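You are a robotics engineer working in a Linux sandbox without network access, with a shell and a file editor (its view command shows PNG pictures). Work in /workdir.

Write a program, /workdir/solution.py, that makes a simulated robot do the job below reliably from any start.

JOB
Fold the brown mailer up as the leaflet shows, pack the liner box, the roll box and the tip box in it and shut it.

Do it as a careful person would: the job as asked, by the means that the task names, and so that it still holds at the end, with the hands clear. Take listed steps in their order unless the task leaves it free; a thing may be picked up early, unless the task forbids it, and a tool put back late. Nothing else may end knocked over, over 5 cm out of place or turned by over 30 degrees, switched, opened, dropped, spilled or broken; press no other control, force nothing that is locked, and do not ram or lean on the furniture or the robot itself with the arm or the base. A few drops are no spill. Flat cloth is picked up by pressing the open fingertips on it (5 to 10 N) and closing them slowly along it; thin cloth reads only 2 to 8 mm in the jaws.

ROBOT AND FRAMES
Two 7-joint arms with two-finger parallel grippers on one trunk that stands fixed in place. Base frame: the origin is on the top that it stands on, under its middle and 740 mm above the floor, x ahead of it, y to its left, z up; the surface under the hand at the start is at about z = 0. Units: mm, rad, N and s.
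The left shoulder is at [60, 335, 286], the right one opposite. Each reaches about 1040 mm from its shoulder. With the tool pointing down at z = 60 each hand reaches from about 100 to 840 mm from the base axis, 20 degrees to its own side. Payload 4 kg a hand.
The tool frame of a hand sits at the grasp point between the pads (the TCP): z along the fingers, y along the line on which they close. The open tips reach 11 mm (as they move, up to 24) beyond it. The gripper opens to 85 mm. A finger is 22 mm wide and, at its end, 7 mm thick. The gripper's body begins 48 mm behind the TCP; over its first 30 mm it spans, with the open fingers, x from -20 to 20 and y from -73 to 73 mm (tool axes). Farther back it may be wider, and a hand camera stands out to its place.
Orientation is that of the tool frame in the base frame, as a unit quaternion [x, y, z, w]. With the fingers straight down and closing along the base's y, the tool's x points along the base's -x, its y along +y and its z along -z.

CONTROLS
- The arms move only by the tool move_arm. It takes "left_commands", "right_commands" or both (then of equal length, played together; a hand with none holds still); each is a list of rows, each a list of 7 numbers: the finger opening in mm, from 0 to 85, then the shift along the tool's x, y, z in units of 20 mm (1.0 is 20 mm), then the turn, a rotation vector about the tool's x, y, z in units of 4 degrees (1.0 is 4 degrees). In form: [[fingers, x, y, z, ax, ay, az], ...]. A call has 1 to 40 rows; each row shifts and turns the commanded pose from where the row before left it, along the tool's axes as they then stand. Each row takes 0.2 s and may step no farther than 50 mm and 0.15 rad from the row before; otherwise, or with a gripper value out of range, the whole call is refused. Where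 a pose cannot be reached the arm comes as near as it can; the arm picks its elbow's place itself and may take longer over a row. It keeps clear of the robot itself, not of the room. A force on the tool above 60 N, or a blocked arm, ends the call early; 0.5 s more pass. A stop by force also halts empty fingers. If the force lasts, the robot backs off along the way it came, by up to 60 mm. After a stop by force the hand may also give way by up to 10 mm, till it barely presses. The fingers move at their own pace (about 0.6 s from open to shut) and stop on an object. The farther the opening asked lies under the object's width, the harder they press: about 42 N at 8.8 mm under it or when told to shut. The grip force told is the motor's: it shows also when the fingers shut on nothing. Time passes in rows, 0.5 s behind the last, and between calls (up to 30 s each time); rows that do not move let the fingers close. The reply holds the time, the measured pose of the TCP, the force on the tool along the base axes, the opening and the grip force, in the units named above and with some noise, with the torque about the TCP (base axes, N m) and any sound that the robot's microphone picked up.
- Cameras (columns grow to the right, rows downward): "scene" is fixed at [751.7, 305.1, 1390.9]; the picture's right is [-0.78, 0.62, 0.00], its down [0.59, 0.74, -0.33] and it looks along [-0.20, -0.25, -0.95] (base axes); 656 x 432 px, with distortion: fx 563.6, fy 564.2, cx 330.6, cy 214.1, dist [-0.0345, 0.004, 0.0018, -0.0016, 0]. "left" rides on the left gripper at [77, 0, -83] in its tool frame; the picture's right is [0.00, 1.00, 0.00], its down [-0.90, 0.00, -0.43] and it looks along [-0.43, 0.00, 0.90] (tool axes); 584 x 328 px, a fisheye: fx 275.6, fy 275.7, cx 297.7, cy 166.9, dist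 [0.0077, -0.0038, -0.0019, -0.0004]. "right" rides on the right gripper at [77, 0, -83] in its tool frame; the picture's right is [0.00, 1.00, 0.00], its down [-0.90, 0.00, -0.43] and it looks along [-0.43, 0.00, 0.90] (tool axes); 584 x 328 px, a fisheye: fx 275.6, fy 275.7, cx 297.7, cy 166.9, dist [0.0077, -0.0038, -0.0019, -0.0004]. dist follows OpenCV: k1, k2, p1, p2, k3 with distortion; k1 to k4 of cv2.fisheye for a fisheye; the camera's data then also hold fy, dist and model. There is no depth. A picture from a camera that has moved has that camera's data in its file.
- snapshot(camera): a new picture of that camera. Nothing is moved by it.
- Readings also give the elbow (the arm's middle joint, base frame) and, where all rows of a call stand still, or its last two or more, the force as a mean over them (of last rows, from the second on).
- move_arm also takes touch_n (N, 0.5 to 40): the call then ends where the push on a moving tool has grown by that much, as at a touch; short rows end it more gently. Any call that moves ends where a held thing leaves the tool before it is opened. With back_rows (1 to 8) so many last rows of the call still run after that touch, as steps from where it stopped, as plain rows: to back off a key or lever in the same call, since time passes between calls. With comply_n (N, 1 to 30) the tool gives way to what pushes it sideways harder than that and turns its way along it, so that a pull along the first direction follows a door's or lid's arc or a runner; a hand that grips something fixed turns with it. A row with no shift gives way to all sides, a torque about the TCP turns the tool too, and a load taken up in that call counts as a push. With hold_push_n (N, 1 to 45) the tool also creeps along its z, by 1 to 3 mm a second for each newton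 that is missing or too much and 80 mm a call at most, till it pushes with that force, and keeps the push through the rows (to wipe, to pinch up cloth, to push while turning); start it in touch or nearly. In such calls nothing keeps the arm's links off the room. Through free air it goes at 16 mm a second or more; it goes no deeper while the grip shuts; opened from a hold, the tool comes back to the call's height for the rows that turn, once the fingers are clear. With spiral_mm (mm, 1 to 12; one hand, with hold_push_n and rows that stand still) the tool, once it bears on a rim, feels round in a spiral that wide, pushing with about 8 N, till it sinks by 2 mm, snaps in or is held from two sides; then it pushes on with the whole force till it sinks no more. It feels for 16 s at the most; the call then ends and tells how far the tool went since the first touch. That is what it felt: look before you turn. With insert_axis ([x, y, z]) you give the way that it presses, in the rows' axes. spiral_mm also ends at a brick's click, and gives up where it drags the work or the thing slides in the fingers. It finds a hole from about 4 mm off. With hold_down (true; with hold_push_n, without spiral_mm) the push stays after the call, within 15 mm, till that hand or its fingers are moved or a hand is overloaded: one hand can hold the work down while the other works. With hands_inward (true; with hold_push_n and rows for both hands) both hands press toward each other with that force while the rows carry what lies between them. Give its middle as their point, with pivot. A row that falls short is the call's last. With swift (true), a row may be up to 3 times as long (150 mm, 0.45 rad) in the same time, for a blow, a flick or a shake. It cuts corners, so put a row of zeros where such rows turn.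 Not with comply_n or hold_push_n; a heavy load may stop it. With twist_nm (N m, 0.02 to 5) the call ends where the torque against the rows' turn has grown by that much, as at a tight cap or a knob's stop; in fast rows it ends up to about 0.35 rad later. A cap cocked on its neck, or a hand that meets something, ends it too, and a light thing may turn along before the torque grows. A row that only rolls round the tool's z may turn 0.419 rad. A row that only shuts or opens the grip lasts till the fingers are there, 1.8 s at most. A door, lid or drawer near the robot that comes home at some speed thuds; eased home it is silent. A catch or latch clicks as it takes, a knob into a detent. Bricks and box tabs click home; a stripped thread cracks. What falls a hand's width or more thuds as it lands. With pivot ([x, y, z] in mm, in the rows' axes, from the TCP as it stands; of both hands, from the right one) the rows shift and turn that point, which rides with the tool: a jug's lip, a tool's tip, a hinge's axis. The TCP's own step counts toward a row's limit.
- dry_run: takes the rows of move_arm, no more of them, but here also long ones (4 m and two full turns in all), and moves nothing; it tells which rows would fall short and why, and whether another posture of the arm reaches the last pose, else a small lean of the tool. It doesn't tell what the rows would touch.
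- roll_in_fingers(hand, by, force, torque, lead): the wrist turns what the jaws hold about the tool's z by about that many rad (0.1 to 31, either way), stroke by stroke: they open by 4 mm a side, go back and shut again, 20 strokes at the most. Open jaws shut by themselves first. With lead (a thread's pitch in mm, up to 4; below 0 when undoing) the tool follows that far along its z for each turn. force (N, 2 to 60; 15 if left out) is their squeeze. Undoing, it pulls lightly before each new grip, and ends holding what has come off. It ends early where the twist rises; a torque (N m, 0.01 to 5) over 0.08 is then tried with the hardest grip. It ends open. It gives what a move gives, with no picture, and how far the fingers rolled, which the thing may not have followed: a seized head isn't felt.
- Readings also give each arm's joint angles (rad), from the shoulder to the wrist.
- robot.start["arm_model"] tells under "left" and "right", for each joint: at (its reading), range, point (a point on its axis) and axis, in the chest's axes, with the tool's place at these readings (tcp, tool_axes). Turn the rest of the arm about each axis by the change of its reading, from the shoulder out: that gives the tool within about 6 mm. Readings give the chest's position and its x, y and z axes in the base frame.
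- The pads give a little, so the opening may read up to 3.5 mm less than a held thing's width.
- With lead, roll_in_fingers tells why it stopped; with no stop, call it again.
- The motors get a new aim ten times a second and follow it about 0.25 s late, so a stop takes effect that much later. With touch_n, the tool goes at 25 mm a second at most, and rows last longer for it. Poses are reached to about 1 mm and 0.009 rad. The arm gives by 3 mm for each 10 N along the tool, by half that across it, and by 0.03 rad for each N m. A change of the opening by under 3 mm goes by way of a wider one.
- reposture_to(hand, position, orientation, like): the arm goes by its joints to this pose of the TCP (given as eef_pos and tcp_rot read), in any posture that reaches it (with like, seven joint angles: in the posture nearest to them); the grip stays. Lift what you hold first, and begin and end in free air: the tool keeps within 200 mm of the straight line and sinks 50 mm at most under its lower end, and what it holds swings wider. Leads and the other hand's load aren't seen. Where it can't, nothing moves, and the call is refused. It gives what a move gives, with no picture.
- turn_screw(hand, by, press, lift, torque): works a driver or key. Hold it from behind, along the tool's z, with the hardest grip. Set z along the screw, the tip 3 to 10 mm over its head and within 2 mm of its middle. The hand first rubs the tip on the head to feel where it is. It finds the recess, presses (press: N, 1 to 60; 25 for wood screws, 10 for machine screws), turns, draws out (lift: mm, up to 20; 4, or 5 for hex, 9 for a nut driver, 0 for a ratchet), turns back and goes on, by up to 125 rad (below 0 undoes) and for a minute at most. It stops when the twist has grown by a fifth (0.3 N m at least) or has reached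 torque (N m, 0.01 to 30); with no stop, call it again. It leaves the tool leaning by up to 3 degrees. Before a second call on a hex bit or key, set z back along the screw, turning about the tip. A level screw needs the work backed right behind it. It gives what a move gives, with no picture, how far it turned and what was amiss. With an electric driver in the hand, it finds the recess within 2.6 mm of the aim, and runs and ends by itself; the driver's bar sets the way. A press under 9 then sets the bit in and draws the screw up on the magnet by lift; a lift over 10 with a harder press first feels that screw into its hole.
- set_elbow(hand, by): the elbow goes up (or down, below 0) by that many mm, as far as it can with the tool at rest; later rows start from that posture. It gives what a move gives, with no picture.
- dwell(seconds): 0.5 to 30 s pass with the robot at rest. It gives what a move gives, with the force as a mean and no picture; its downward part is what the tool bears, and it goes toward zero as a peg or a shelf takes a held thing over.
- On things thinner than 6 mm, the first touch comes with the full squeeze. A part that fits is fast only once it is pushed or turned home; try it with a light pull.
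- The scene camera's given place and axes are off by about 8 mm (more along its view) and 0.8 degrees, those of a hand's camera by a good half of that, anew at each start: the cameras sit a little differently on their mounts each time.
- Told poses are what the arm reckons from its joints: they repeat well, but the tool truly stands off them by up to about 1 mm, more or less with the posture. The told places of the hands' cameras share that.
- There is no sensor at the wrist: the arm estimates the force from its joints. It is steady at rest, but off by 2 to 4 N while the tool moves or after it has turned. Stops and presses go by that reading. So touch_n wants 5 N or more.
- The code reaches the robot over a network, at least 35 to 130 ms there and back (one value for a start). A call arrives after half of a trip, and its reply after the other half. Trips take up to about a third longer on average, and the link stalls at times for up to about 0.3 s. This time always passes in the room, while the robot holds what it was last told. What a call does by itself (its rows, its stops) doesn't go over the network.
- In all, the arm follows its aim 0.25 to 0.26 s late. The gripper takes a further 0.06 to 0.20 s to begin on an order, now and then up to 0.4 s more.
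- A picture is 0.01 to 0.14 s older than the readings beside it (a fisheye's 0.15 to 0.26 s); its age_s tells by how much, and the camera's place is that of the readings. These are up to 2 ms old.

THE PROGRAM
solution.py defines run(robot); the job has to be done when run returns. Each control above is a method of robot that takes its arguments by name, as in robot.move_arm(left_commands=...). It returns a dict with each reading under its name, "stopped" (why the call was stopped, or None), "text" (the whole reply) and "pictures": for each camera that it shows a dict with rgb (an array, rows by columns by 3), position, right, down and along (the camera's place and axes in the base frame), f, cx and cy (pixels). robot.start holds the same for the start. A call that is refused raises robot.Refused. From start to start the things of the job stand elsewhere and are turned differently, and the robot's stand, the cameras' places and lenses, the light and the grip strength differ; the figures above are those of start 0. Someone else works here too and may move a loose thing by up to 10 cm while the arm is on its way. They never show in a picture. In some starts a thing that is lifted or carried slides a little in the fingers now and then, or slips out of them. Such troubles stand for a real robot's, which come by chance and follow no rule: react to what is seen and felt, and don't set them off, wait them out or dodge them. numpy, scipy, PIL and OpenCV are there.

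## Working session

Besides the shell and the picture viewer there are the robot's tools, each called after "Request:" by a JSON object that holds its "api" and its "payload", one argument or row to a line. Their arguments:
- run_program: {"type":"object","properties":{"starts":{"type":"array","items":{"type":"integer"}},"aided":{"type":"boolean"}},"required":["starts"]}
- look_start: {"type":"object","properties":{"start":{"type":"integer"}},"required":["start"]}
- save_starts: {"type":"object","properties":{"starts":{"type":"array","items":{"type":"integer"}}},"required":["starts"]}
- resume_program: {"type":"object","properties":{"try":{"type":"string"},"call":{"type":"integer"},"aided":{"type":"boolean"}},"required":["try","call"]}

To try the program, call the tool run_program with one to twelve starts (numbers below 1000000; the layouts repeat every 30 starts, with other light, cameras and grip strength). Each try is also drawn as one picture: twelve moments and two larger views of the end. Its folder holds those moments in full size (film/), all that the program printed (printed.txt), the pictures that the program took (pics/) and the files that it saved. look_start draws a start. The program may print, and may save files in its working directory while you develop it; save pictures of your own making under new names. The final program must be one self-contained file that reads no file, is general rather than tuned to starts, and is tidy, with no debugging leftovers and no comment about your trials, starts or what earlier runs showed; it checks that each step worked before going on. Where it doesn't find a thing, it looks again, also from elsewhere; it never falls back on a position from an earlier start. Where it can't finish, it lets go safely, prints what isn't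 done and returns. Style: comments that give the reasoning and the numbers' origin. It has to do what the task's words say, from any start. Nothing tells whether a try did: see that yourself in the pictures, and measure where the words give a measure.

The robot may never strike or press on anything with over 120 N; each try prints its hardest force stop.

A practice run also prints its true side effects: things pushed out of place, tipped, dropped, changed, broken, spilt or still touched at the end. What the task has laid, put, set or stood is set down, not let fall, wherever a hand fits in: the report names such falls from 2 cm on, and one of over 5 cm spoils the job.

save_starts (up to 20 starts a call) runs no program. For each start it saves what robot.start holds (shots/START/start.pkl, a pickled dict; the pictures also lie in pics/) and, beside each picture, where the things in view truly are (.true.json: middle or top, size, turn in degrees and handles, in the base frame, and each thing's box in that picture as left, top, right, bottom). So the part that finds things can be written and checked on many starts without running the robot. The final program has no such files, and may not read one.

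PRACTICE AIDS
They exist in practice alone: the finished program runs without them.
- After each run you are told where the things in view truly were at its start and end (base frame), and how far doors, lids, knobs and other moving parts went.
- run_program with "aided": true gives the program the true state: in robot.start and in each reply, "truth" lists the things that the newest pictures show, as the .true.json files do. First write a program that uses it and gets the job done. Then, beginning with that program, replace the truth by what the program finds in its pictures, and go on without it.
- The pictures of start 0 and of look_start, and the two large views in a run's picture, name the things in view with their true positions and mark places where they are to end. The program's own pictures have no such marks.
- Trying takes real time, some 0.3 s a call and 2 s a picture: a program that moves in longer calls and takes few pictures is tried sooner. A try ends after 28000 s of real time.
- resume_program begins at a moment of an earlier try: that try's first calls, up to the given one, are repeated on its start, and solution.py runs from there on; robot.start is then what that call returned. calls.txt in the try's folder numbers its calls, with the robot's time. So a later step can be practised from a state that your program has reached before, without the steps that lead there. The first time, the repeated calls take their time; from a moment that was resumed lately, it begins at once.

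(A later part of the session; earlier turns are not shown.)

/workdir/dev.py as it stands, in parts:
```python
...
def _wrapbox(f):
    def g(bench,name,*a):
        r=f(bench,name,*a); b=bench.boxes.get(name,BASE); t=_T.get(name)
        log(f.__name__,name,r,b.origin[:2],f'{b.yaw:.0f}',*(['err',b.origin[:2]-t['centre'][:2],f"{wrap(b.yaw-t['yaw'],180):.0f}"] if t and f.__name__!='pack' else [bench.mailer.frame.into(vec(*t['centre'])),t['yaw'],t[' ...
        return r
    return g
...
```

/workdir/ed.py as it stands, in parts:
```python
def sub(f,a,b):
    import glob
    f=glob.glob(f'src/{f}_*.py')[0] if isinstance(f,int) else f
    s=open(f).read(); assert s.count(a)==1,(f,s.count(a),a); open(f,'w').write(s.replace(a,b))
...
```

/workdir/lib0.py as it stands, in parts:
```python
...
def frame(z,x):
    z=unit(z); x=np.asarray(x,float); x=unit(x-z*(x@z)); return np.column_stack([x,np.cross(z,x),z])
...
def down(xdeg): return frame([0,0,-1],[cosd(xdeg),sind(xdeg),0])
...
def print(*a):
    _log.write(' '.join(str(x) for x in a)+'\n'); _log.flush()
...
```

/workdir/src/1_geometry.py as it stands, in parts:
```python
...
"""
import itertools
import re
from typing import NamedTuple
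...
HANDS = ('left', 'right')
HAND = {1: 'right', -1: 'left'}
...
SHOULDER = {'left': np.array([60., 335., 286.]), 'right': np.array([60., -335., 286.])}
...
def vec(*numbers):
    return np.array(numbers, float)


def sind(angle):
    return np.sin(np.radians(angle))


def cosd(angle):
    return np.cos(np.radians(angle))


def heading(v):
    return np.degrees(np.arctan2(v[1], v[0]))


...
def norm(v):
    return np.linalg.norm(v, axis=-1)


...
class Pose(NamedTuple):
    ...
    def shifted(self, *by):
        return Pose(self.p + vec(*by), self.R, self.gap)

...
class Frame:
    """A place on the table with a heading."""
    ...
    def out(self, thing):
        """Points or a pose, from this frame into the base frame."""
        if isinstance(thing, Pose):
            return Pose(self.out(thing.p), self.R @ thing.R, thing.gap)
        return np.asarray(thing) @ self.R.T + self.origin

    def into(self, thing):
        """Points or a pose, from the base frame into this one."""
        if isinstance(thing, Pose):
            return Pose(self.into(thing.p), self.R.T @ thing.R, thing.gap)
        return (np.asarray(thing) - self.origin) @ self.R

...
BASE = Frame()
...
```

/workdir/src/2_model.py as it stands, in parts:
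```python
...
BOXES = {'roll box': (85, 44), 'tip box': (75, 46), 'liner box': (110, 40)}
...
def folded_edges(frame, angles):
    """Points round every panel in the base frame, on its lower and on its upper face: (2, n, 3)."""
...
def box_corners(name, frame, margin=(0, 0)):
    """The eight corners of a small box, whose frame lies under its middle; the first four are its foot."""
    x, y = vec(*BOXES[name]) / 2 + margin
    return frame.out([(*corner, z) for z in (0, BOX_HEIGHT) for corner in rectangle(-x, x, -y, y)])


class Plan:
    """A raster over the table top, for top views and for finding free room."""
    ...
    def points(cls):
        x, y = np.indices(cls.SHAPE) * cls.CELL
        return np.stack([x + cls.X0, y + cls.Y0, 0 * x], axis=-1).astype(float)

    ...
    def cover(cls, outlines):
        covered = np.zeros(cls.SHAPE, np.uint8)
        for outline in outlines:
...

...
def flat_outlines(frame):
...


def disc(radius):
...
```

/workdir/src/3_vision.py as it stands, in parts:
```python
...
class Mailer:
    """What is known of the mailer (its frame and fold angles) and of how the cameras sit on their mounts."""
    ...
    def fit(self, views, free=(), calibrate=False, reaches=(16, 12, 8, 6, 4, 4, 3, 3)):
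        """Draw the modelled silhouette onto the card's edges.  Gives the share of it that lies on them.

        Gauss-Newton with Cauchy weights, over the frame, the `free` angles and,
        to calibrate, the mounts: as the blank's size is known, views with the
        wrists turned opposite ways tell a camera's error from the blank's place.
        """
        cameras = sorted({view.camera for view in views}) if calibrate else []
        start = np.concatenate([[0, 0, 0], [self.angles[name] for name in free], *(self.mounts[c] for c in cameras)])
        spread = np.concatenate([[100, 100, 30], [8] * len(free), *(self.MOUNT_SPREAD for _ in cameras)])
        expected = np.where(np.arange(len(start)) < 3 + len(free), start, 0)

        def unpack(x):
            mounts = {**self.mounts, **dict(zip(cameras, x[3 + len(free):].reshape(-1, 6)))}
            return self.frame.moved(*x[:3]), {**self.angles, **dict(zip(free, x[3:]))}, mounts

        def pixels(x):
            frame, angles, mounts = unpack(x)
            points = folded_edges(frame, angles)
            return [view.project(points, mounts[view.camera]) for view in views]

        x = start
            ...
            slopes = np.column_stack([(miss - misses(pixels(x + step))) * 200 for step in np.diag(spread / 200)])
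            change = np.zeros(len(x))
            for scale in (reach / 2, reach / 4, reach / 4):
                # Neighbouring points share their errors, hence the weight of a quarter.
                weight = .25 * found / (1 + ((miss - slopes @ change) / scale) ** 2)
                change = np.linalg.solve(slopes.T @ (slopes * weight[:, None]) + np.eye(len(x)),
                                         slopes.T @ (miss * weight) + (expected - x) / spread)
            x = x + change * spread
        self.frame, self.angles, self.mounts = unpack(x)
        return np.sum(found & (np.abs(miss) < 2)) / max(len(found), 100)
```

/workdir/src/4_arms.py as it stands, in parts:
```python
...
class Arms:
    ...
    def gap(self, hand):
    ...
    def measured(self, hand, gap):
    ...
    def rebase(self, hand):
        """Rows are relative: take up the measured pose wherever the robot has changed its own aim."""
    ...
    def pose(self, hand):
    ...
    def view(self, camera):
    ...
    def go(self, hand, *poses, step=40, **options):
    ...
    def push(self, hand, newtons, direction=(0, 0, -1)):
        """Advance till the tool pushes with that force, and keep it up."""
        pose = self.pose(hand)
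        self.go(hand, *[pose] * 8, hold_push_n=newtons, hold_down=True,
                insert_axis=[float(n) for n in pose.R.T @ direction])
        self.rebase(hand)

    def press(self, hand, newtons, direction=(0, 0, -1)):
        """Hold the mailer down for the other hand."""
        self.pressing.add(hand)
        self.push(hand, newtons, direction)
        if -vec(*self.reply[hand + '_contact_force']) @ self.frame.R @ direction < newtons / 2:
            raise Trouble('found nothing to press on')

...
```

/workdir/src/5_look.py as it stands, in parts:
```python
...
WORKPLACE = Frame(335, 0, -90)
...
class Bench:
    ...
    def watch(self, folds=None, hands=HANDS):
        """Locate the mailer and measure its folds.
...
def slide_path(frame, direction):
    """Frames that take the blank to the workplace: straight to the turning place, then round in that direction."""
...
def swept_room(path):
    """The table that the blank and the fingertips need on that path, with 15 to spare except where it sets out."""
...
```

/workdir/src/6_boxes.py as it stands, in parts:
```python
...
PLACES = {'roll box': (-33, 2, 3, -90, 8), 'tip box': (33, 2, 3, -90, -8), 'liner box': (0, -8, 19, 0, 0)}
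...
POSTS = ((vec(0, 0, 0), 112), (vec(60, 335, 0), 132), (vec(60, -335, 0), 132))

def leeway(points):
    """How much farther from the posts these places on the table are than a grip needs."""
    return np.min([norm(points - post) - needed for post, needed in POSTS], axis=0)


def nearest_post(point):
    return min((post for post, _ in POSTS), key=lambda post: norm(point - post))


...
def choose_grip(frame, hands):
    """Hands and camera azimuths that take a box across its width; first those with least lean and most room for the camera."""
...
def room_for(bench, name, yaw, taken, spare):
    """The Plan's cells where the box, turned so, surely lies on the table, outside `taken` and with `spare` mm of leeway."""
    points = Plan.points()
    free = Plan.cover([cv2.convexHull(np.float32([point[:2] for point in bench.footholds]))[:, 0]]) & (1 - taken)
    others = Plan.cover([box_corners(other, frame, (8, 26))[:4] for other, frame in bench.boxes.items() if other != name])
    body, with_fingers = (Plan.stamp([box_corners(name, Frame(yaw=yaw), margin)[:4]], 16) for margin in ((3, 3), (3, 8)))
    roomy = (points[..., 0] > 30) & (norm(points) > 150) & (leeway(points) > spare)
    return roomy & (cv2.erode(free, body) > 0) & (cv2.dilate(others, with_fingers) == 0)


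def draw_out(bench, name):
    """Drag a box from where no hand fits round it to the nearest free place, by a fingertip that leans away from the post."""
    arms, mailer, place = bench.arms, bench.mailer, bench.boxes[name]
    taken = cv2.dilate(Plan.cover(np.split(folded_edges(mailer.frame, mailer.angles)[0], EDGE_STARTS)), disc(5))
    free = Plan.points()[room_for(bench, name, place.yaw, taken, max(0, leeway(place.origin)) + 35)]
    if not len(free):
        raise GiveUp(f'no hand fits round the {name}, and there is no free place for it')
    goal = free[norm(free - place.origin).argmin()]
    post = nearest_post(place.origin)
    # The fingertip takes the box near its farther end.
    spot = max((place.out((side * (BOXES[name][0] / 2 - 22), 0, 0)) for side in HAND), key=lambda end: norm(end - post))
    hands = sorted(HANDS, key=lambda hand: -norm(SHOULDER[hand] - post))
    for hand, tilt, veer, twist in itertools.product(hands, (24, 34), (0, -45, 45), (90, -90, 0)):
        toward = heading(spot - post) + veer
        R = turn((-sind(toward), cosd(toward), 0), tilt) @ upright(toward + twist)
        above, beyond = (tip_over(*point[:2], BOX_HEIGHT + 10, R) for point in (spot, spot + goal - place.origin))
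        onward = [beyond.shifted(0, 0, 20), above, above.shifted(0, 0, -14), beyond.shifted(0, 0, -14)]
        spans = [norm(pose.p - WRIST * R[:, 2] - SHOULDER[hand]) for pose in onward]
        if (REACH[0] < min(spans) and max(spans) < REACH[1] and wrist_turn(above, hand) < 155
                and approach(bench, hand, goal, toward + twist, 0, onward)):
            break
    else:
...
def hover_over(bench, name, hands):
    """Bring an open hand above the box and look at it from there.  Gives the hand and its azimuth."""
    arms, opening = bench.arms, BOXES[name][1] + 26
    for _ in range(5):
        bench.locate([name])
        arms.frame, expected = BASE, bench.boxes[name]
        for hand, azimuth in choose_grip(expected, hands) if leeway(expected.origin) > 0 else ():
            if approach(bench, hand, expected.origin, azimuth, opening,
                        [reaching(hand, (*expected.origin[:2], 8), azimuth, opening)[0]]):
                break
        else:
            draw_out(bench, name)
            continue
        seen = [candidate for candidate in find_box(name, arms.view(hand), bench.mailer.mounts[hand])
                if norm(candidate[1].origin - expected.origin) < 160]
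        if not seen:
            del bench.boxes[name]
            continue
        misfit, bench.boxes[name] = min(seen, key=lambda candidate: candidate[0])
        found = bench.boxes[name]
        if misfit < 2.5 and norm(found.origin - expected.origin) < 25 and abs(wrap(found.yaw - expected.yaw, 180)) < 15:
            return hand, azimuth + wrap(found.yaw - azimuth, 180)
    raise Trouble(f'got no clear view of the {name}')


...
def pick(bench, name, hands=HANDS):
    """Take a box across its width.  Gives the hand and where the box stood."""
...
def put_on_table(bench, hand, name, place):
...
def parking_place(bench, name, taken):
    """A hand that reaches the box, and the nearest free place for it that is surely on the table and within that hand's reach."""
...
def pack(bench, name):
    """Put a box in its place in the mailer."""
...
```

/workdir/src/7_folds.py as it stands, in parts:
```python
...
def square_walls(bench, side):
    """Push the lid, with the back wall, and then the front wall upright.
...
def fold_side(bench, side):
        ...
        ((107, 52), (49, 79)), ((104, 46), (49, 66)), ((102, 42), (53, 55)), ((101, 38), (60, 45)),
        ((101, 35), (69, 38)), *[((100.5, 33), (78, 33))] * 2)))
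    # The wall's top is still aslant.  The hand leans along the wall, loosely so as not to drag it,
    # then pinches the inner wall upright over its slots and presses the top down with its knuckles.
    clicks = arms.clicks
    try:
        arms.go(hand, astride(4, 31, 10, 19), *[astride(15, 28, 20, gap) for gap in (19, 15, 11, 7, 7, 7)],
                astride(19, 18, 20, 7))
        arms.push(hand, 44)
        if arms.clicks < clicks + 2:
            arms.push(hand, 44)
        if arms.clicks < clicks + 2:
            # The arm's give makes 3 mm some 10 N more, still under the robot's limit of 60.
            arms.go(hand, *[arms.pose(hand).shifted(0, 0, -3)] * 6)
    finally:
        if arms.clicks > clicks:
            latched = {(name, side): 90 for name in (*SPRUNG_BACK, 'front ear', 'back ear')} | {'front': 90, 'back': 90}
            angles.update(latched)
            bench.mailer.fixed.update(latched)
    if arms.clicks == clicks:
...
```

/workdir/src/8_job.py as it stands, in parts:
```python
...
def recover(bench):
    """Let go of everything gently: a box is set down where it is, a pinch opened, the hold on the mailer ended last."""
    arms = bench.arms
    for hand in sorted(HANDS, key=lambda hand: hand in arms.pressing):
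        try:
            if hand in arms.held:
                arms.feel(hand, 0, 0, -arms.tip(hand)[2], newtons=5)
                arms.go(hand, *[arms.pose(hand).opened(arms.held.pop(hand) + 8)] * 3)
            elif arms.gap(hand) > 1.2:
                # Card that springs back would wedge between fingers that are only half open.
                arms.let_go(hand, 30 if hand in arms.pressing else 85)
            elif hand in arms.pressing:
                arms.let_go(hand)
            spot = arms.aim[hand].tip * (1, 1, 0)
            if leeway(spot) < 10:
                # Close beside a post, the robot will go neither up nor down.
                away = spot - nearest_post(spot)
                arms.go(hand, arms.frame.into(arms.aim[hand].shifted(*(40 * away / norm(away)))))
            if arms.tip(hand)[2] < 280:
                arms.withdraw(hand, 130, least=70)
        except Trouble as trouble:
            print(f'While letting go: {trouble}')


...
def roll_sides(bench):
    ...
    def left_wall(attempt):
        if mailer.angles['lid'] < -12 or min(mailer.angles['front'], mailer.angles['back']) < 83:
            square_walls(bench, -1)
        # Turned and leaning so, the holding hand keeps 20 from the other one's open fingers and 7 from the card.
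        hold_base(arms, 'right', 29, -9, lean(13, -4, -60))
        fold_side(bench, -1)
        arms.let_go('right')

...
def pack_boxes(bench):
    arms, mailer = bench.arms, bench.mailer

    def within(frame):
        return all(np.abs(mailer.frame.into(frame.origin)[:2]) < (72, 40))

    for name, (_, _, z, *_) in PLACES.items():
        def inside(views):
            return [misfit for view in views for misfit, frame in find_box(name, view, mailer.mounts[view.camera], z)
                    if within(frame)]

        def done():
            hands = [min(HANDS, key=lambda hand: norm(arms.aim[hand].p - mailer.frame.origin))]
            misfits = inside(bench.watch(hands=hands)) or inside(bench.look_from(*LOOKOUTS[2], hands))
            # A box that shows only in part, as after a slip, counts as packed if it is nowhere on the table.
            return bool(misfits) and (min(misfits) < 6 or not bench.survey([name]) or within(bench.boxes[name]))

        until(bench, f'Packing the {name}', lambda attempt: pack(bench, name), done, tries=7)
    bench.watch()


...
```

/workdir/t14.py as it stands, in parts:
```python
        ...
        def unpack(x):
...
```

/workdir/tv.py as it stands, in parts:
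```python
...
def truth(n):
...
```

```bash
cd /workdir && cp -r src src_v1 && cat ed.py && python - <<'E'
exec(open('/workdir/ed.py').read())
# 1. mounts give a little in every fit
sub(3,'''        Gauss-Newton with Cauchy weights, over the frame, the `free` angles and,
        to calibrate, the mounts: as the blank's size is known, views with the
        wrists turned opposite ways tell a camera's error from the blank's place.
        """
        cameras = sorted({view.camera for view in views}) if calibrate else []
        start = np.concatenate([[0, 0, 0], [self.angles[name] for name in free], *(self.mounts[c] for c in cameras)])
        spread = np.concatenate([[100, 100, 30], [8] * len(free), *(self.MOUNT_SPREAD for _ in cameras)])
        expected = np.where(np.arange(len(start)) < 3 + len(free), start, 0)
''','''        Gauss-Newton with Cauchy weights, over the frame, the `free` angles and
        the mounts.  As the blank's size is known, views with the wrists turned
        opposite ways tell a camera's error from the blank's place; that
        calibrates the mounts.  Later they only give by a fifth of their spread,
        so that cameras which still disagree by a few mm are averaged.
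        """
        cameras = sorted({view.camera for view in views})
        start = np.concatenate([[0, 0, 0], [self.angles[name] for name in free], *(self.mounts[c] for c in cameras)])
        spread = np.concatenate([[100, 100, 30], [8] * len(free), *[self.MOUNT_SPREAD / (1 if calibrate else 5)] * len(cameras)])
        expected = np.where(calibrate & (np.arange(len(start)) >= 3 + len(free)), 0, start)
''')
sub(3,'''        self.frame, self.angles, self.mounts = unpack(x)
        return''','''        self.frame, self.angles, mounts = unpack(x)
        if calibrate:
            self.mounts = mounts
        return''')
# 2. the mailer as an obstacle
sub(1,'import itertools\n','import functools\nimport itertools\n')
sub(6,'''def leeway(points):
    """How much farther from the posts these places on the table are than a grip needs."""
    return np.min([norm(points - post) - needed for post, needed in POSTS], axis=0)


def nearest_post(point):
    return min((post for post, _ in POSTS), key=lambda post: norm(point - post))
''','''def obstacles(mailer):
    """The posts and, once its walls stand, points along the mailer's edges; the open gripper spans 73 to each side."""
    edges = folded_edges(mailer.frame, mailer.angles)[0, ::5] * (1, 1, 0) if mailer.fixed else ()
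    return [*POSTS, *((point, 82) for point in edges)]


def leeway(points, things):
    """How much farther from those obstacles these places on the table are than a grip needs."""
    return functools.reduce(np.minimum, (norm(points - place) - needed for place, needed in things))


def away_from(things, point):
    """The level direction from the most hindering of those obstacles to `point`."""
    place, _ = min(things, key=lambda thing: leeway(point, [thing]))
    return (point - place) / norm(point - place)
''')
sub(6,'(leeway(points) > spare)','(leeway(points, obstacles(bench.mailer)) > spare)')
sub(6,'''by a fingertip that leans away from the post."""
    arms, mailer, place = bench.arms, bench.mailer, bench.boxes[name]
''','''by a fingertip that leans away from the obstacle."""
    arms, mailer, place = bench.arms, bench.mailer, bench.boxes[name]
    things = obstacles(mailer)
''')
sub(6,'max(0, leeway(place.origin)) + 35','max(0, leeway(place.origin, things)) + 35')
sub(6,'''    post = nearest_post(place.origin)
    # The fingertip takes the box near its farther end.
    spot = max((place.out((side * (BOXES[name][0] / 2 - 22), 0, 0)) for side in HAND), key=lambda end: norm(end - post))
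    hands = sorted(HANDS, key=lambda hand: -norm(SHOULDER[hand] - post))
''','''    # The fingertip takes the box near its freer end.  The nearer arm does it, unless the box lies at its own foot.
    spot = max((place.out((side * (BOXES[name][0] / 2 - 22), 0, 0)) for side in HAND), key=lambda end: leeway(end, things))
    distance = {hand: norm((spot - SHOULDER[hand])[:2]) for hand in HANDS}
    hands = sorted(HANDS, key=lambda hand: (distance[hand] < 200, distance[hand]))
''')
sub(6,'toward = heading(spot - post) + veer','toward = heading(away_from(things, spot)) + veer')
sub(6,'''        for hand, azimuth in choose_grip(expected, hands) if leeway(expected.origin) > 0 else ():
''','''        roomy = leeway(expected.origin, obstacles(bench.mailer)) > 0
        for hand, azimuth in choose_grip(expected, hands) if roomy else ():
''')
sub(8,'''            if leeway(spot) < 10:
                # Close beside a post, the robot will go neither up nor down.
                away = spot - nearest_post(spot)
                arms.go(hand, arms.frame.into(arms.aim[hand].shifted(*(40 * away / norm(away)))))
''','''            if leeway(spot, POSTS) < 10:
                # Close beside a post, the robot will go neither up nor down.
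                arms.go(hand, arms.frame.into(arms.aim[hand].shifted(*(40 * away_from(POSTS, spot)))))
''')
# 3. tries
sub(8,'pack(bench, name), done, tries=7)','pack(bench, name), done, tries=12)')
# 4. full push
sub(4,'''        """Advance till the tool pushes with that force, and keep it up."""''','''        """Advance till the tool pushes with that force, and keep it up.  Gives the force reached."""''')
sub(4,'''                insert_axis=[float(n) for n in pose.R.T @ direction])
        self.rebase(hand)
''','''                insert_axis=[float(n) for n in pose.R.T @ direction])
        self.rebase(hand)
        return -vec(*self.reply[hand + '_contact_force']) @ self.frame.R @ direction
''')
sub(4,'''        self.push(hand, newtons, direction)
        if -vec(*self.reply[hand + '_contact_force']) @ self.frame.R @ direction < newtons / 2:
''','''        if self.push(hand, newtons, direction) < newtons / 2:
''')
sub(7,'''        arms.push(hand, 44)
        if arms.clicks < clicks + 2:
            arms.push(hand, 44)
''','''        if arms.push(hand, 44) < 35 or arms.clicks < clicks + 2:
            arms.push(hand, 44)
''')
# 5. look after squaring
sub(8,'''            square_walls(bench, -1)
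''','''            square_walls(bench, -1)
            # The look also resets the left arm, whose shoulder may have flipped over so close to the hand.
            bench.watch({'lid': (mailer.angles['lid'], -32, 24)})
''')
E
grep -n "leeway\|nearest_post" src/*.py t3.py t12.py; cat mk
```

```text
def sub(f,a,b):
    import glob
    f=glob.glob(f'src/{f}_*.py')[0] if isinstance(f,int) else f
    s=open(f).read(); assert s.count(a)==1,(f,s.count(a),a); open(f,'w').write(s.replace(a,b))
def cut(f,a,b,new):
    import glob
    f=glob.glob(f'src/{f}_*.py')[0] if isinstance(f,int) else f
    s=open(f).read(); i=s.index(a); j=s.index(b,i+1) if b else len(s); open(f,'w').write(s[:i]+new+s[j:])
src/6_boxes.py:22:def leeway(points, things):
src/6_boxes.py:29:    place, _ = min(things, key=lambda thing: leeway(point, [thing]))
src/6_boxes.py:109:    """The Plan's cells where the box, turned so, surely lies on the table, outside `taken` and with `spare` mm of leeway."""
src/6_boxes.py:114:    roomy = (points[..., 0] > 30) & (norm(points) > 150) & (leeway(points, obstacles(bench.mailer)) > spare)
src/6_boxes.py:123:    free = Plan.points()[room_for(bench, name, place.yaw, taken, max(0, leeway(place.origin, things)) + 35)]
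src/6_boxes.py:128:    spot = max((place.out((side * (BOXES[name][0] / 2 - 22), 0, 0)) for side in HAND), key=lambda end: leeway(end, things))
src/6_boxes.py:159:        roomy = leeway(expected.origin, obstacles(bench.mailer)) > 0
src/8_job.py:18:            if leeway(spot, POSTS) < 10:
t12.py:7:        if leeway(f.origin)<12:
t12.py:8:            o=f'{n} {k} {f.origin[:2]} lee {leeway(f.origin):.0f}'
t12.py:11:                free = Plan.points()[room_for(b, k, f.yaw, taken, max(0, leeway(f.origin)) + 35)]
#!/bin/bash
cd /workdir
if [ -n "$1" ]; then cat src/*.py dev.py $1 > solution.py; else cat src/*.py > solution.py; fi
python -c "import ast;ast.parse(open('/workdir/solution.py').read())"
```

```bash
cd /workdir && cat t3.py; cat > t15.py <<'E'
exec(open('tv.py').read())
m=Mailer(); m.frame=WORKPLACE
m.angles.update({'front':90,'back':90,'lid':-2}); 
for s in HAND: m.angles.update({(n,s):90 for n in('outer wall','wall top','inner wall','front ear','back ear')})
m.fixed={'front'}
t=time.time(); O=obstacles(m); L=leeway(Plan.points(),O[3:]); print(len(O),time.time()-t)
for lid in (-2,-30):
    m.angles['lid']=lid; O=obstacles(m); L=leeway(Plan.points(),O[3:])
    room=swept_room([WORKPLACE]*3)
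    ok=cv2.dilate(room,disc(4))==0
    print(lid,'least leeway of a box outside the flat blank:',L[ok].min(), WORKPLACE.into(Plan.points()[ok&(L<0)])[:,:2].round().tolist())
E
python t15.py
```

```text
exec(open('tv.py').read())
class B: pass
for n in range(30):
    T=truth(n); F=lambda k:Frame(*T[k]['centre'][:2],T[k]['yaw']); b=B(); b.mailer=Mailer(); m=b.mailer; m.frame=F('brown mailer'); b.boxes={k:F(k) for k in BOXES}; t0=time.time()
    b.footholds=[s+45*vec(cosd(a),sind(a),0) for s in SHOULDER.values() for a in range(0,360,45)]+[vec(-40,0,0),*flat_outlines(m.frame)[0],*(f.origin for f in b.boxes.values())]
    def way(d):
        room=swept_room(slide_path(m.frame,d)); return [k for k,f in b.boxes.items() if np.any(Plan.cover([box_corners(k,f)[:4]])&room)]
    d=min((1,-1),key=lambda d:70*len(way(d))+d*(WORKPLACE.yaw-m.frame.yaw)%360); o=f'{n} dir{d}'
    path=slide_path(m.frame,d)
    for k in way(d):
        
        try: h,p=parking_place(b,k,cv2.dilate(swept_room(path),disc(2)))
        except GiveUp: h,p='-',None
        pass; o+=f' {k[0]}:{h[0]}'+(f'({p.origin[0]:.0f},{p.origin[1]:.0f},{p.yaw})' if p else ' NONE')
        if p: b.boxes[k]=p
    o+=' |'
    for i in range(5):
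        S=cage_strokes(slide_path(m.frame,d),b.boxes)
        if not S: o+=' STUCK'; break
        fr,g=S[0]; m.frame=fr[-1]; o+=f" {g['right'][0][:2]}{'f'*(g['left'][1]+g['right'][1])}->{m.frame.yaw:.0f} l{max(cage_pose(h,f,*g[h])[1] for h in HANDS for f in fr)}"
        if norm(m.frame.origin-WORKPLACE.origin)<1: break
    o+=' | '+' '.join(f"{k[0]}:{choose_grip(b.boxes[k],HANDS)[0][0][0]}{reaching(choose_grip(b.boxes[k],HANDS)[0][0],b.boxes[k].origin,0)[1]}" for k in BOXES)
    print(o,f'{time.time()-t0:.1f}s')
188 0.3032534122467041
-2 least leeway of a box outside the flat blank: -30.95631512860838 [[225.0, 95.0], [220.0, 95.0], [215.0, 95.0], [210.0, 95.0], [205.0, 95.0], [200.0, 95.0], [195.0, 95.0], [190.0, 95.0], [-190.0, 95.0], [-195.0, 95.0], [-200.0, 95.0], [-205.0, 95.0], [-210.0, 95.0], [-215.0, 95.0], [-220.0, 95.0], [-225.0, 95.0], [220.0, 100.0], [215.0, 100.0], [210.0, 100.0], [205.0, 100.0], [200.0, 100.0], [195.0, 100.0], [190.0, 100.0], [-190.0, 100.0], [-195.0, 100.0], [-200.0, 100.0], [-205.0, 100.0], [-210.0, 100.0], [-215.0, 100.0], [-220.0, 100.0], [220.0, 105.0], [215.0, 105.0], [210.0, 105.0], [205.0, 105.0], [200.0, 105.0], [195.0, 105.0], [190.0, 105.0], [-190.0, 105.0], [-195.0, 105.0], [-200.0, 105.0], [-205.0, 105.0], [-210.0, 105.0], [-215.0, 105.0], [-220.0, 105.0], [215.0, 110.0], [210.0, 110.0], [205.0, 110.0], [200.0, 110.0], [195.0, 110.0], [190.0, 110.0], [-190.0, 110.0], [-195.0, 110.0], [-200.0, 110.0], [-205.0, 110.0], [-210.0, 110.0], [-215.0, 110.0], [210.0, 115.0], [205.0, 115.0], [200.0, 115.0], [195.0, 115.0], [190.0, 115.0], [-190.0, 115.0], [-195.0, 115.0], [-200.0, 115.0], [-205.0, 115.0], [-210.0, 115.0], [205.0, 120.0], [200.0, 120.0], [195.0, 120.0], [190.0, 120.0], [-190.0, 120.0], [-195.0, 120.0], [-200.0, 120.0], [-205.0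, 120.0], [200.0, 125.0], [195.0, 125.0], [190.0, 125.0], [185.0, 125.0], [-185.0, 125.0], [-190.0, 125.0], [-195.0, 125.0], [-200.0, 125.0], [195.0, 130.0], [190.0, 130.0], [185.0, 130.0], [-185.0, 130.0], [-190.0, 130.0], [-195.0, 130.0], [185.0, 135.0], [180.0, 135.0], [-180.0, 135.0], [-185.0, 135.0], [175.0, 140.0], [-175.0, 140.0]]
-30 least leeway of a box outside the flat blank: -41.998882218259894 [[230.0, 95.0], [225.0, 95.0], [220.0, 95.0], [215.0, 95.0], [210.0, 95.0], [205.0, 95.0], [200.0, 95.0], [195.0, 95.0], [190.0, 95.0], [-190.0, 95.0], [-195.0, 95.0], [-200.0, 95.0], [-205.0, 95.0], [-210.0, 95.0], [-215.0, 95.0], [-220.0, 95.0], [-225.0, 95.0], [-230.0, 95.0], [230.0, 100.0], [225.0, 100.0], [220.0, 100.0], [215.0, 100.0], [210.0, 100.0], [205.0, 100.0], [200.0, 100.0], [195.0, 100.0], [190.0, 100.0], [-190.0, 100.0], [-195.0, 100.0], [-200.0, 100.0], [-205.0, 100.0], [-210.0, 100.0], [-215.0, 100.0], [-220.0, 100.0], [-225.0, 100.0], [-230.0, 100.0], [230.0, 105.0], [225.0, 105.0], [220.0, 105.0], [215.0, 105.0], [210.0, 105.0], [205.0, 105.0], [200.0, 105.0], [195.0, 105.0], [190.0, 105.0], [-190.0, 105.0], [-195.0, 105.0], [-200.0, 105.0], [-205.0, 105.0], [-210.0, 105.0], [-215.0, 105.0], [-220.0, 105.0], [-225.0, 105.0], [-230.0, 105.0], [230.0, 110.0], [225.0, 110.0], [220.0, 110.0], [215.0, 110.0], [210.0, 110.0], [205.0, 110.0], [200.0, 110.0], [195.0, 110.0], [190.0, 110.0], [-190.0, 110.0], [-195.0, 110.0], [-200.0, 110.0], [-205.0, 110.0], [-210.0, 110.0], [-215.0, 110.0], [-220.0, 110.0], [-225.0, 110.0], [-230.0, 110.0], [225.0, 115.0], [220.0, 115.0], [215.0, 115.0], [210.0, 115.0], [205.0, 115.0], [200.0, 115.0], [195.0, 115.0], [190.0, 115.0], [-190.0, 115.0], [-195.0, 115.0], [-200.0, 115.0], [-205.0, 115.0], [-210.0, 115.0], [-215.0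, 115.0], [-220.0, 115.0], [-225.0, 115.0], [-230.0, 115.0], [225.0, 120.0], [220.0, 120.0], [215.0, 120.0], [210.0, 120.0], [205.0, 120.0], [200.0, 120.0], [195.0, 120.0], [190.0, 120.0], [-190.0, 120.0], [-195.0, 120.0], [-200.0, 120.0], [-205.0, 120.0], [-210.0, 120.0], [-215.0, 120.0], [-220.0, 120.0], [-225.0, 120.0], [225.0, 125.0], [220.0, 125.0], [215.0, 125.0], [210.0, 125.0], [205.0, 125.0], [200.0, 125.0], [195.0, 125.0], [190.0, 125.0], [185.0, 125.0], [-185.0, 125.0], [-190.0, 125.0], [-195.0, 125.0], [-200.0, 125.0], [-205.0, 125.0], [-210.0, 125.0], [-215.0, 125.0], [-220.0, 125.0], [-225.0, 125.0], [220.0, 130.0], [215.0, 130.0], [210.0, 130.0], [205.0, 130.0], [200.0, 130.0], [195.0, 130.0], [190.0, 130.0], [185.0, 130.0], [-185.0, 130.0], [-190.0, 130.0], [-195.0, 130.0], [-200.0, 130.0], [-205.0, 130.0], [-210.0, 130.0], [-215.0, 130.0], [-220.0, 130.0], [-225.0, 130.0], [220.0, 135.0], [215.0, 135.0], [210.0, 135.0], [205.0, 135.0], [200.0, 135.0], [195.0, 135.0], [190.0, 135.0], [185.0, 135.0], [180.0, 135.0], [-180.0, 135.0], [-185.0, 135.0], [-190.0, 135.0], [-195.0, 135.0], [-200.0, 135.0], [-205.0, 135.0], [-210.0, 135.0], [-215.0, 135.0], [-220.0, 135.0], [215.0, 140.0], [210.0, 140.0], [205.0, 140.0], [200.0, 140.0], [195.0, 140.0], [190.0, 140.0], [185.0, 140.0], [180.0, 140.0], [175.0, 140.0], [-175.0, 140.0], [-180.0, 140.0], [-185.0, 140.0], [-190.0, 140.0], [-195.0, 140.0], [-200.0, 140.0], [-205.0, 140.0], [-210.0, 140.0], [-215.0, 140.0], [-220.0, 140.0], [215.0, 145.0], [210.0, 145.0], [205.0, 145.0], [200.0, 145.0], [195.0, 145.0], [190.0, 145.0], [185.0, 145.0], [180.0, 145.0], [175.0, 145.0], [-170.0, 145.0], [-175.0, 145.0], [-180.0, 145.0], [-185.0, 145.0], [-190.0, 145.0], [-195.0, 145.0], [-200.0, 145.0], [-205.0, 145.0], [-210.0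, 145.0], [-215.0, 145.0], [210.0, 150.0], [205.0, 150.0], [200.0, 150.0], [195.0, 150.0], [190.0, 150.0], [185.0, 150.0], [180.0, 150.0], [175.0, 150.0], [-175.0, 150.0], [-180.0, 150.0], [-185.0, 150.0], [-190.0, 150.0], [-195.0, 150.0], [-200.0, 150.0], [-205.0, 150.0], [-210.0, 150.0], [-215.0, 150.0], [205.0, 155.0], [200.0, 155.0], [195.0, 155.0], [190.0, 155.0], [185.0, 155.0], [180.0, 155.0], [-180.0, 155.0], [-185.0, 155.0], [-190.0, 155.0], [-195.0, 155.0], [-200.0, 155.0], [-205.0, 155.0], [-210.0, 155.0], [200.0, 160.0], [195.0, 160.0], [190.0, 160.0], [185.0, 160.0], [-185.0, 160.0], [-190.0, 160.0], [-195.0, 160.0], [-200.0, 160.0], [-205.0, 160.0], [195.0, 165.0], [190.0, 165.0], [185.0, 165.0], [-185.0, 165.0], [-190.0, 165.0], [-195.0, 165.0], [-200.0, 165.0], [-190.0, 170.0]]
```

```bash
cd /workdir && cat > t16.py <<'E'
exec(open('tv.py').read())
class B: pass
M=Mailer(); M.frame=WORKPLACE
M.angles.update({'front':90,'back':90,'lid':-2}); 
for s in HAND: M.angles.update({(n,s):90 for n in('outer wall','wall top','inner wall','front ear','back ear')})
M.fixed={'front'}; O=obstacles(M)[3:]; out=[]
for n in range(30):
    T=truth(n); F=lambda k:Frame(*T[k]['centre'][:2],T[k]['yaw']); b=B(); b.mailer=Mailer(); m=b.mailer; m.frame=F('brown mailer'); b.boxes={k:F(k) for k in BOXES}
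    b.footholds=[s+45*vec(cosd(a),sind(a),0) for s in SHOULDER.values() for a in range(0,360,45)]+[vec(-40,0,0),*flat_outlines(m.frame)[0],*(f.origin for f in b.boxes.values())]
    def way(d):
        room=swept_room(slide_path(m.frame,d)); return [k for k,f in b.boxes.items() if np.any(Plan.cover([box_corners(k,f)[:4]])&room)]
    d=min((1,-1),key=lambda d:70*len(way(d))+d*(WORKPLACE.yaw-m.frame.yaw)%360)
    path=slide_path(m.frame,d)
    for k in way(d): b.boxes[k]=parking_place(b,k,cv2.dilate(swept_room(path),disc(2)))[1]
    out.append(round(min(leeway(f.origin,O) for f in b.boxes.values())))
print(out)
E
python t16.py
cat > stub69.py <<'E'
def fresh(bench):
    a=bench.arms
    for h in HANDS: a.aim[h]=a.measured(h,a.gap(h))
    bench.boxes.pop('roll box',None); bench.boxes.pop('tip box',None)
    PLACES.pop('roll box'); _N[0]=344
    bench.watch()
draw_out=_wrapbox(draw_out)
STEPS=(('fresh',fresh),('pack',pack_boxes))
def run(robot): dev(robot,0,99,'059_start69',5)
E
./mk stub69.py
```

```text
[88, 93, 132, 90, 68, 90, 85, 105, 99, 99, 123, 103, 84, 101, 97, 93, 105, 118, 91, 90, 67, 155, 116, 105, 97, 92, 90, 79, 101, 91]
```

Request:
{"api": "resume_program", "payload": {
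  "try": "059_start69",
  "call": 344,
  "aided": true
}}

```text
start 69: the program ran to its end; ended at 1267 s after 76 calls; force stops 0; side effects: none; picture: runs/060_start69/film.png
truly, at the start (base frame, mm): brown mailer middle [493.0, -22.0, 2.0], turned 90.0 degrees; liner box middle [203.0, 329.0, 8.0], turned 93.0 degrees; brown mailer inside top [489.0, -22.0, 3.0], turned 90.0 degrees; roll box middle [274.0, 229.0, 8.0], turned -147.0 degrees; tip box middle [685.0, -145.0, 8.0], turned -156.0 degrees; brown mailer left back ear middle [399.0, -143.0, 2.0], turned to 0.0 degrees (shut 90.0, open 0.0); brown mailer left outer wall middle [493.0, -156.0, 2.0], turned to -0.0 degrees (shut 90.0, open 0.0); brown mailer back wall middle [398.0, -22.0, 2.0], turned to -0.0 degrees (shut 90.0, open 0.0); brown mailer left wall top middle [493.0, -195.0, 2.0], turned to 0.0 degrees (shut 90.0, open 0.0); brown mailer left inner wall middle [493.0, -233.0, 2.0], turned to 0.0 degrees (shut 90.0, open 0.0); brown mailer left front ear middle [586.0, -143.0, 2.0], turned to -0.0 degrees (shut 90.0, open 0.0); brown mailer left lid wing middle [305.0, -135.0, 2.0], turned to 0.0 degrees (shut 90.0, open 0.0); brown mailer right inner wall middle [492.0, 189.0, 2.0], turned to 0.0 degrees (shut 90.0, open 0.0); brown mailer front wall middle [587.0, -22.0, 2.0], turned to 0.0 degrees (shut 90.0, open 0.0); brown mailer lid middle [305.0, -22.0, 2.0], turned to -0.0 degrees (shut 90.0, open 0.0); brown mailer right wall top middle [493.0, 151.0, 2.0], turned to -0.0 degrees (shut 90.0, open 0.0)
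truly, at the end (base frame, mm): brown mailer middle [338.0, -5.0, 2.0], turned -90.0 degrees; liner box middle [331.0, -9.0, 27.0], turned -89.0 degrees; brown mailer inside top [342.0, -5.0, 3.0], turned -90.0 degrees; roll box middle [341.0, 28.0, 11.0], turned 1.0 degrees; tip box middle [341.0, -36.0, 11.0], turned -179.0 degrees; brown mailer tuck flap middle [401.0, -5.0, 219.0], turned to 1.4 degrees (shut 90.0, open 0.0); brown mailer right lid wing middle [402.0, -118.0, 130.0], turned to 1.0 degrees (shut 90.0, open 0.0); brown mailer left lid wing middle [401.0, 109.0, 130.0], turned to 0.0 degrees (shut 90.0, open 0.0); brown mailer lid middle [402.0, -5.0, 130.0], turned to 3.0 degrees (shut 90.0, open 0.0); brown mailer right wall top middle [339.0, -100.0, 72.0], turned to 92.6 degrees (shut 90.0, open 0.0); brown mailer left wall top middle [338.0, 90.0, 72.0], turned to 91.6 degrees (shut 90.0, open 0.0); brown mailer right outer wall middle [339.0, -104.0, 37.0], turned to 89.6 degrees (shut 90.0, open 0.0); brown mailer right inner wall middle [339.0, -97.0, 37.0], turned to 86.8 degrees (shut 90.0, open 0.0); brown mailer left outer wall middle [338.0, 93.0, 37.0], turned to 89.6 degrees (shut 90.0, open 0.0); brown mailer left inner wall middle [338.0, 86.0, 37.0], turned to 87.8 degrees (shut 90.0, open 0.0); brown mailer right back ear middle [373.0, -100.0, 37.0], turned to 89.5 degrees (shut 90.0, open 0.0)
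truly, parts that move: brown mailer left back ear turns from 90 (shut) to 0 (open) degrees: 0 at the start, -32.5 to 142.9 on the way, 89.5 at the end; brown mailer left outer wall turns from 90 (shut) to 0 (open) degrees: -0 at the start, -0.1 to 90.4 on the way, 89.6 at the end; brown mailer back wall turns from 90 (shut) to 0 (open) degrees: -0 at the start, -0 to 148.2 on the way, 86.8 at the end; brown mailer left wall top turns from 90 (shut) to 0 (open) degrees: 0 at the start, 0 to 93.7 on the way, 91.6 at the end; brown mailer left inner wall turns from 90 (shut) to 0 (open) degrees: 0 at the start, 0 to 137.1 on the way, 87.8 at the end; brown mailer left front ear turns from 90 (shut) to 0 (open) degrees: -0 at the start, -37 to 147.4 on the way, 89.5 at the end; brown mailer left lid wing turns from 90 (shut) to 0 (open) degrees: 0 at the start, 0 to 0 on the way, 0 at the end; brown mailer right inner wall turns from 90 (shut) to 0 (open) degrees: 0 at the start, 0 to 136.7 on the way, 86.8 at the end
```

```bash
cd /workdir; ./l1 060_start69 0 999 170
```

```text
=== 0 fresh after call 227 wall 2374
FIT 0.85 at [338.5 -4.9] -89.8 true-est M[0 -1 y-0] lid -2/4
=== 1 pack after call 350 wall 2410
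#369 R[400 -402 330] F[-1 1 -1] !r sw68 step_aside | M[0 -1 y-0] 
#370 R[145 -650 330] F[0 1 -2] !r sw70 step_aside | M[0 -1 y-0] 
#372 L[255 -220 115] F[-2 0 -1] approach | M[0 -1 y-0] 
#373 L[262 -145 29] F[0 0 -1] draw_out | M[0 -1 y-0] 
#374 L[261 -146 17] F[1 1 2] draw_out | M[0 -1 y-0] 
#375 L[240 -219 17] F[0 2 4] draw_out | M[0 -1 y-0] 
#376 L[255 -219 114] F[-1 0 0] draw_out | M[0 -1 y-0] 
draw_out tip box None [255. -220.] -2 err [-2. -2.] 0
#378 L[256 -219 115] F[-1 0 0] g72 approach | M[0 -1 y-0] 
hover_over tip box ('left', np.float64(-2.6743241458475486)) [257.3 -218.8] -3 err [0.3 -0.8] -1
#380 L[257 -218 28] F[-1 0 0] g72 pick | M[0 -1 y-0] 
#381 L[257 -218 9] F[0 1 1] g72 pick | M[0 -1 y-0] 
#382 L[257 -218 3] F[0 2 0] g46 pick | M[0 -1 y-0] 
#383 L[257 -218 33] F[0 0 -1] g46 pick | M[0 -1 y-0] 
#384 L[279 -37 102] F[-1 -2 0] g46 !l sw63 pack | M[0 -1 y-0] 
#385 L[32 2 93] F[1 -1 0] g46 !l sw67 pack | M[0 -1 y-0] 
#386 L[32 2 20] F[1 -1 0] g46 !l sw66 set_down | M[0 -1 y-0] 
#387 L[31 2 10] F[-1 0 0] g46 !l sw65 set_down | M[0 -1 y-0] 
#388 L[31 2 11] F[1 1 -1] g52 !l sw65 set_down | M[0 -1 y-0] 
#389 L[20 -28 125] F[1 0 -2] g52 !l sw64 pack | M[0 -1 y-0] 
pack tip box None [0. 0.] 0 [31.1 2.4 11.] -179.0 180
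FIT 0.89 at [339.3 -6.4] -89.8 true-est M[-1 -1 y-0] lid -2/4
#395 L[400 402 330] F[3 0 -3] !l sw49 step_aside | M[-1 -1 y-0] 
#396 L[146 650 330] F[0 1 -2] !l sw70 step_aside | M[-1 -1 y-0] 
#399 R[201 330 115] F[0 0 -1] g66 approach | M[-1 -1 y-0] 
hover_over liner box ('right', np.float64(93.26459729829168)) [202.8 329.2] 93 err [-0.2 0.2] 0
#401 R[203 328 31] F[-1 0 -2] g66 pick | M[-1 -1 y-0] 
#402 R[203 327 13] F[0 1 0] g66 pick | M[-1 -1 y-0] 
#403 R[203 328 8] F[0 1 3] g40 pick | M[-1 -1 y-0] 
#404 R[202 328 39] F[0 1 1] g40 pick | M[-1 -1 y-0] 
#405 R[279 -9 103] F[0 0 0] g40 pack | M[-1 -1 y-0] 
#406 R[1 -8 92] F[0 1 1] g40 pack | M[-1 -1 y-0] 
#407 R[1 -8 41] F[-1 0 -1] g40 set_down | M[-1 -1 y-0] 
#408 R[2 -8 28] F[1 -1 3] g40 set_down | M[-1 -1 y-0] 
#409 R[2 -8 28] F[1 -1 2] g46 set_down | M[-1 -1 y-0] 
#410 R[1 -38 144] F[-1 -1 1] g46 pack | M[-1 -1 y-0] 
pack liner box None [0. 0.] 0 [2.5 -8.3 27.] -89.0 0
FIT 0.88 at [338.8 -3.5] -89.8 true-est M[1 -1 y-0] lid -2/4
FIT 0.88 at [338.7 -4.8] -89.8 true-est M[0 -1 y-0] lid -2/4
END call 420 wall 2784 {'RWT': 93, 'lid': 4, 'RFE': 90, 'RIW': 86, 'ROW': 89, 'FW': 89, 'RBE': 89, 'BW': 87, 'LWT': 92, 'LFE': 89, 'RLW': 1, 'LBE': 89, 'LIW': 87, 'TF': 2
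```

```bash
cd /workdir && cat > stub69.py <<'E'
def drag(bench,name,x,y):
    global room_for
    keep=room_for
    room_for=lambda *a: norm(Plan.points()-vec(x,y,0))<1
    draw_out(bench,name); room_for=keep
    del bench.boxes[name]
def fresh(bench):
    a=bench.arms
    for h in HANDS: a.aim[h]=a.measured(h,a.gap(h))
    bench.boxes.pop('roll box',None); bench.boxes['tip box']=Frame(277,-146,-2)
    PLACES.pop('roll box'); _N[0]=344
    a.frame=BASE
    drag(bench,'tip box',315,-130)
    hand,_=pick(bench,'liner box')
    put_on_table(bench,hand,'liner box',Frame(190,-5,90))
    drag(bench,'liner box',255,-5)
draw_out=_wrapbox(draw_out)
STEPS=(('fresh',fresh),('pack',pack_boxes))
def run(robot): dev(robot,0,99,'059_start69',5)
E
./mk stub69.py
```

```text
(no output)
```

Request:
{"api": "resume_program", "payload": {
  "try": "059_start69",
  "call": 344,
  "aided": true
}}

```text
start 69: the program ran to its end; ended at 1381 s after 122 calls; force stops 0; side effects: none; picture: runs/061_start69/film.png
truly, at the start (base frame, mm): brown mailer middle [493.0, -22.0, 2.0], turned 90.0 degrees; liner box middle [203.0, 329.0, 8.0], turned 93.0 degrees; brown mailer inside top [489.0, -22.0, 3.0], turned 90.0 degrees; roll box middle [274.0, 229.0, 8.0], turned -147.0 degrees; tip box middle [685.0, -145.0, 8.0], turned -156.0 degrees; brown mailer left back ear middle [399.0, -143.0, 2.0], turned to 0.0 degrees (shut 90.0, open 0.0); brown mailer left outer wall middle [493.0, -156.0, 2.0], turned to -0.0 degrees (shut 90.0, open 0.0); brown mailer back wall middle [398.0, -22.0, 2.0], turned to -0.0 degrees (shut 90.0, open 0.0); brown mailer left wall top middle [493.0, -195.0, 2.0], turned to 0.0 degrees (shut 90.0, open 0.0); brown mailer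 left inner wall middle [493.0, -233.0, 2.0], turned to 0.0 degrees (shut 90.0, open 0.0); brown mailer left front ear middle [586.0, -143.0, 2.0], turned to -0.0 degrees (shut 90.0, open 0.0); brown mailer left lid wing middle [305.0, -135.0, 2.0], turned to 0.0 degrees (shut 90.0, open 0.0); brown mailer right inner wall middle [492.0, 189.0, 2.0], turned to 0.0 degrees (shut 90.0, open 0.0); brown mailer front wall middle [587.0, -22.0, 2.0], turned to 0.0 degrees (shut 90.0, open 0.0); brown mailer lid middle [305.0, -22.0, 2.0], turned to -0.0 degrees (shut 90.0, open 0.0); brown mailer right wall top middle [493.0, 151.0, 2.0], turned to -0.0 degrees (shut 90.0, open 0.0)
truly, at the end (base frame, mm): brown mailer middle [338.0, -6.0, 2.0], turned -89.0 degrees; liner box middle [329.0, -5.0, 27.0], turned -89.0 degrees; brown mailer inside top [342.0, -6.0, 3.0], turned -89.0 degrees; roll box middle [340.0, 29.0, 11.0], turned 2.0 degrees; tip box middle [339.0, -38.0, 11.0], turned -180.0 degrees; brown mailer tuck flap middle [409.0, -5.0, 219.0], turned to 1.3 degrees (shut 90.0, open 0.0); brown mailer left lid wing middle [402.0, 109.0, 130.0], turned to 0.0 degrees (shut 90.0, open 0.0); brown mailer right lid wing middle [407.0, -118.0, 130.0], turned to -0.3 degrees (shut 90.0, open 0.0); brown mailer lid middle [405.0, -5.0, 130.0], turned to 0.2 degrees (shut 90.0, open 0.0); brown mailer right wall top middle [341.0, -101.0, 72.0], turned to 92.5 degrees (shut 90.0, open 0.0); brown mailer left wall top middle [336.0, 89.0, 72.0], turned to 91.5 degrees (shut 90.0, open 0.0); brown mailer right outer wall middle [341.0, -105.0, 37.0], turned to 89.6 degrees (shut 90.0, open 0.0); brown mailer right inner wall middle [340.0, -98.0, 37.0], turned to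 86.9 degrees (shut 90.0, open 0.0); brown mailer right front ear middle [307.0, -102.0, 36.0], turned to 89.5 degrees (shut 90.0, open 0.0); brown mailer left outer wall middle [336.0, 92.0, 37.0], turned to 89.6 degrees (shut 90.0, open 0.0); brown mailer left inner wall middle [336.0, 85.0, 37.0], turned to 88.0 degrees (shut 90.0, open 0.0)
truly, parts that move: brown mailer left back ear turns from 90 (shut) to 0 (open) degrees: 0 at the start, 0 to 89.5 on the way, 89.5 at the end; brown mailer left outer wall turns from 90 (shut) to 0 (open) degrees: -0 at the start, -0 to 89.6 on the way, 89.6 at the end; brown mailer back wall turns from 90 (shut) to 0 (open) degrees: -0 at the start, -0 to 86.8 on the way, 86.7 at the end; brown mailer left wall top turns from 90 (shut) to 0 (open) degrees: 0 at the start, 0 to 91.6 on the way, 91.5 at the end; brown mailer left inner wall turns from 90 (shut) to 0 (open) degrees: 0 at the start, 0 to 88 on the way, 88 at the end; brown mailer left front ear turns from 90 (shut) to 0 (open) degrees: -0 at the start, -0 to 89.5 on the way, 89.5 at the end; brown mailer left lid wing turns from 90 (shut) to 0 (open) degrees: 0 at the start, 0 to 0 on the way, 0 at the end; brown mailer right inner wall turns from 90 (shut) to 0 (open) degrees: 0 at the start, 0 to 86.9 on the way, 86.9 at the end
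```

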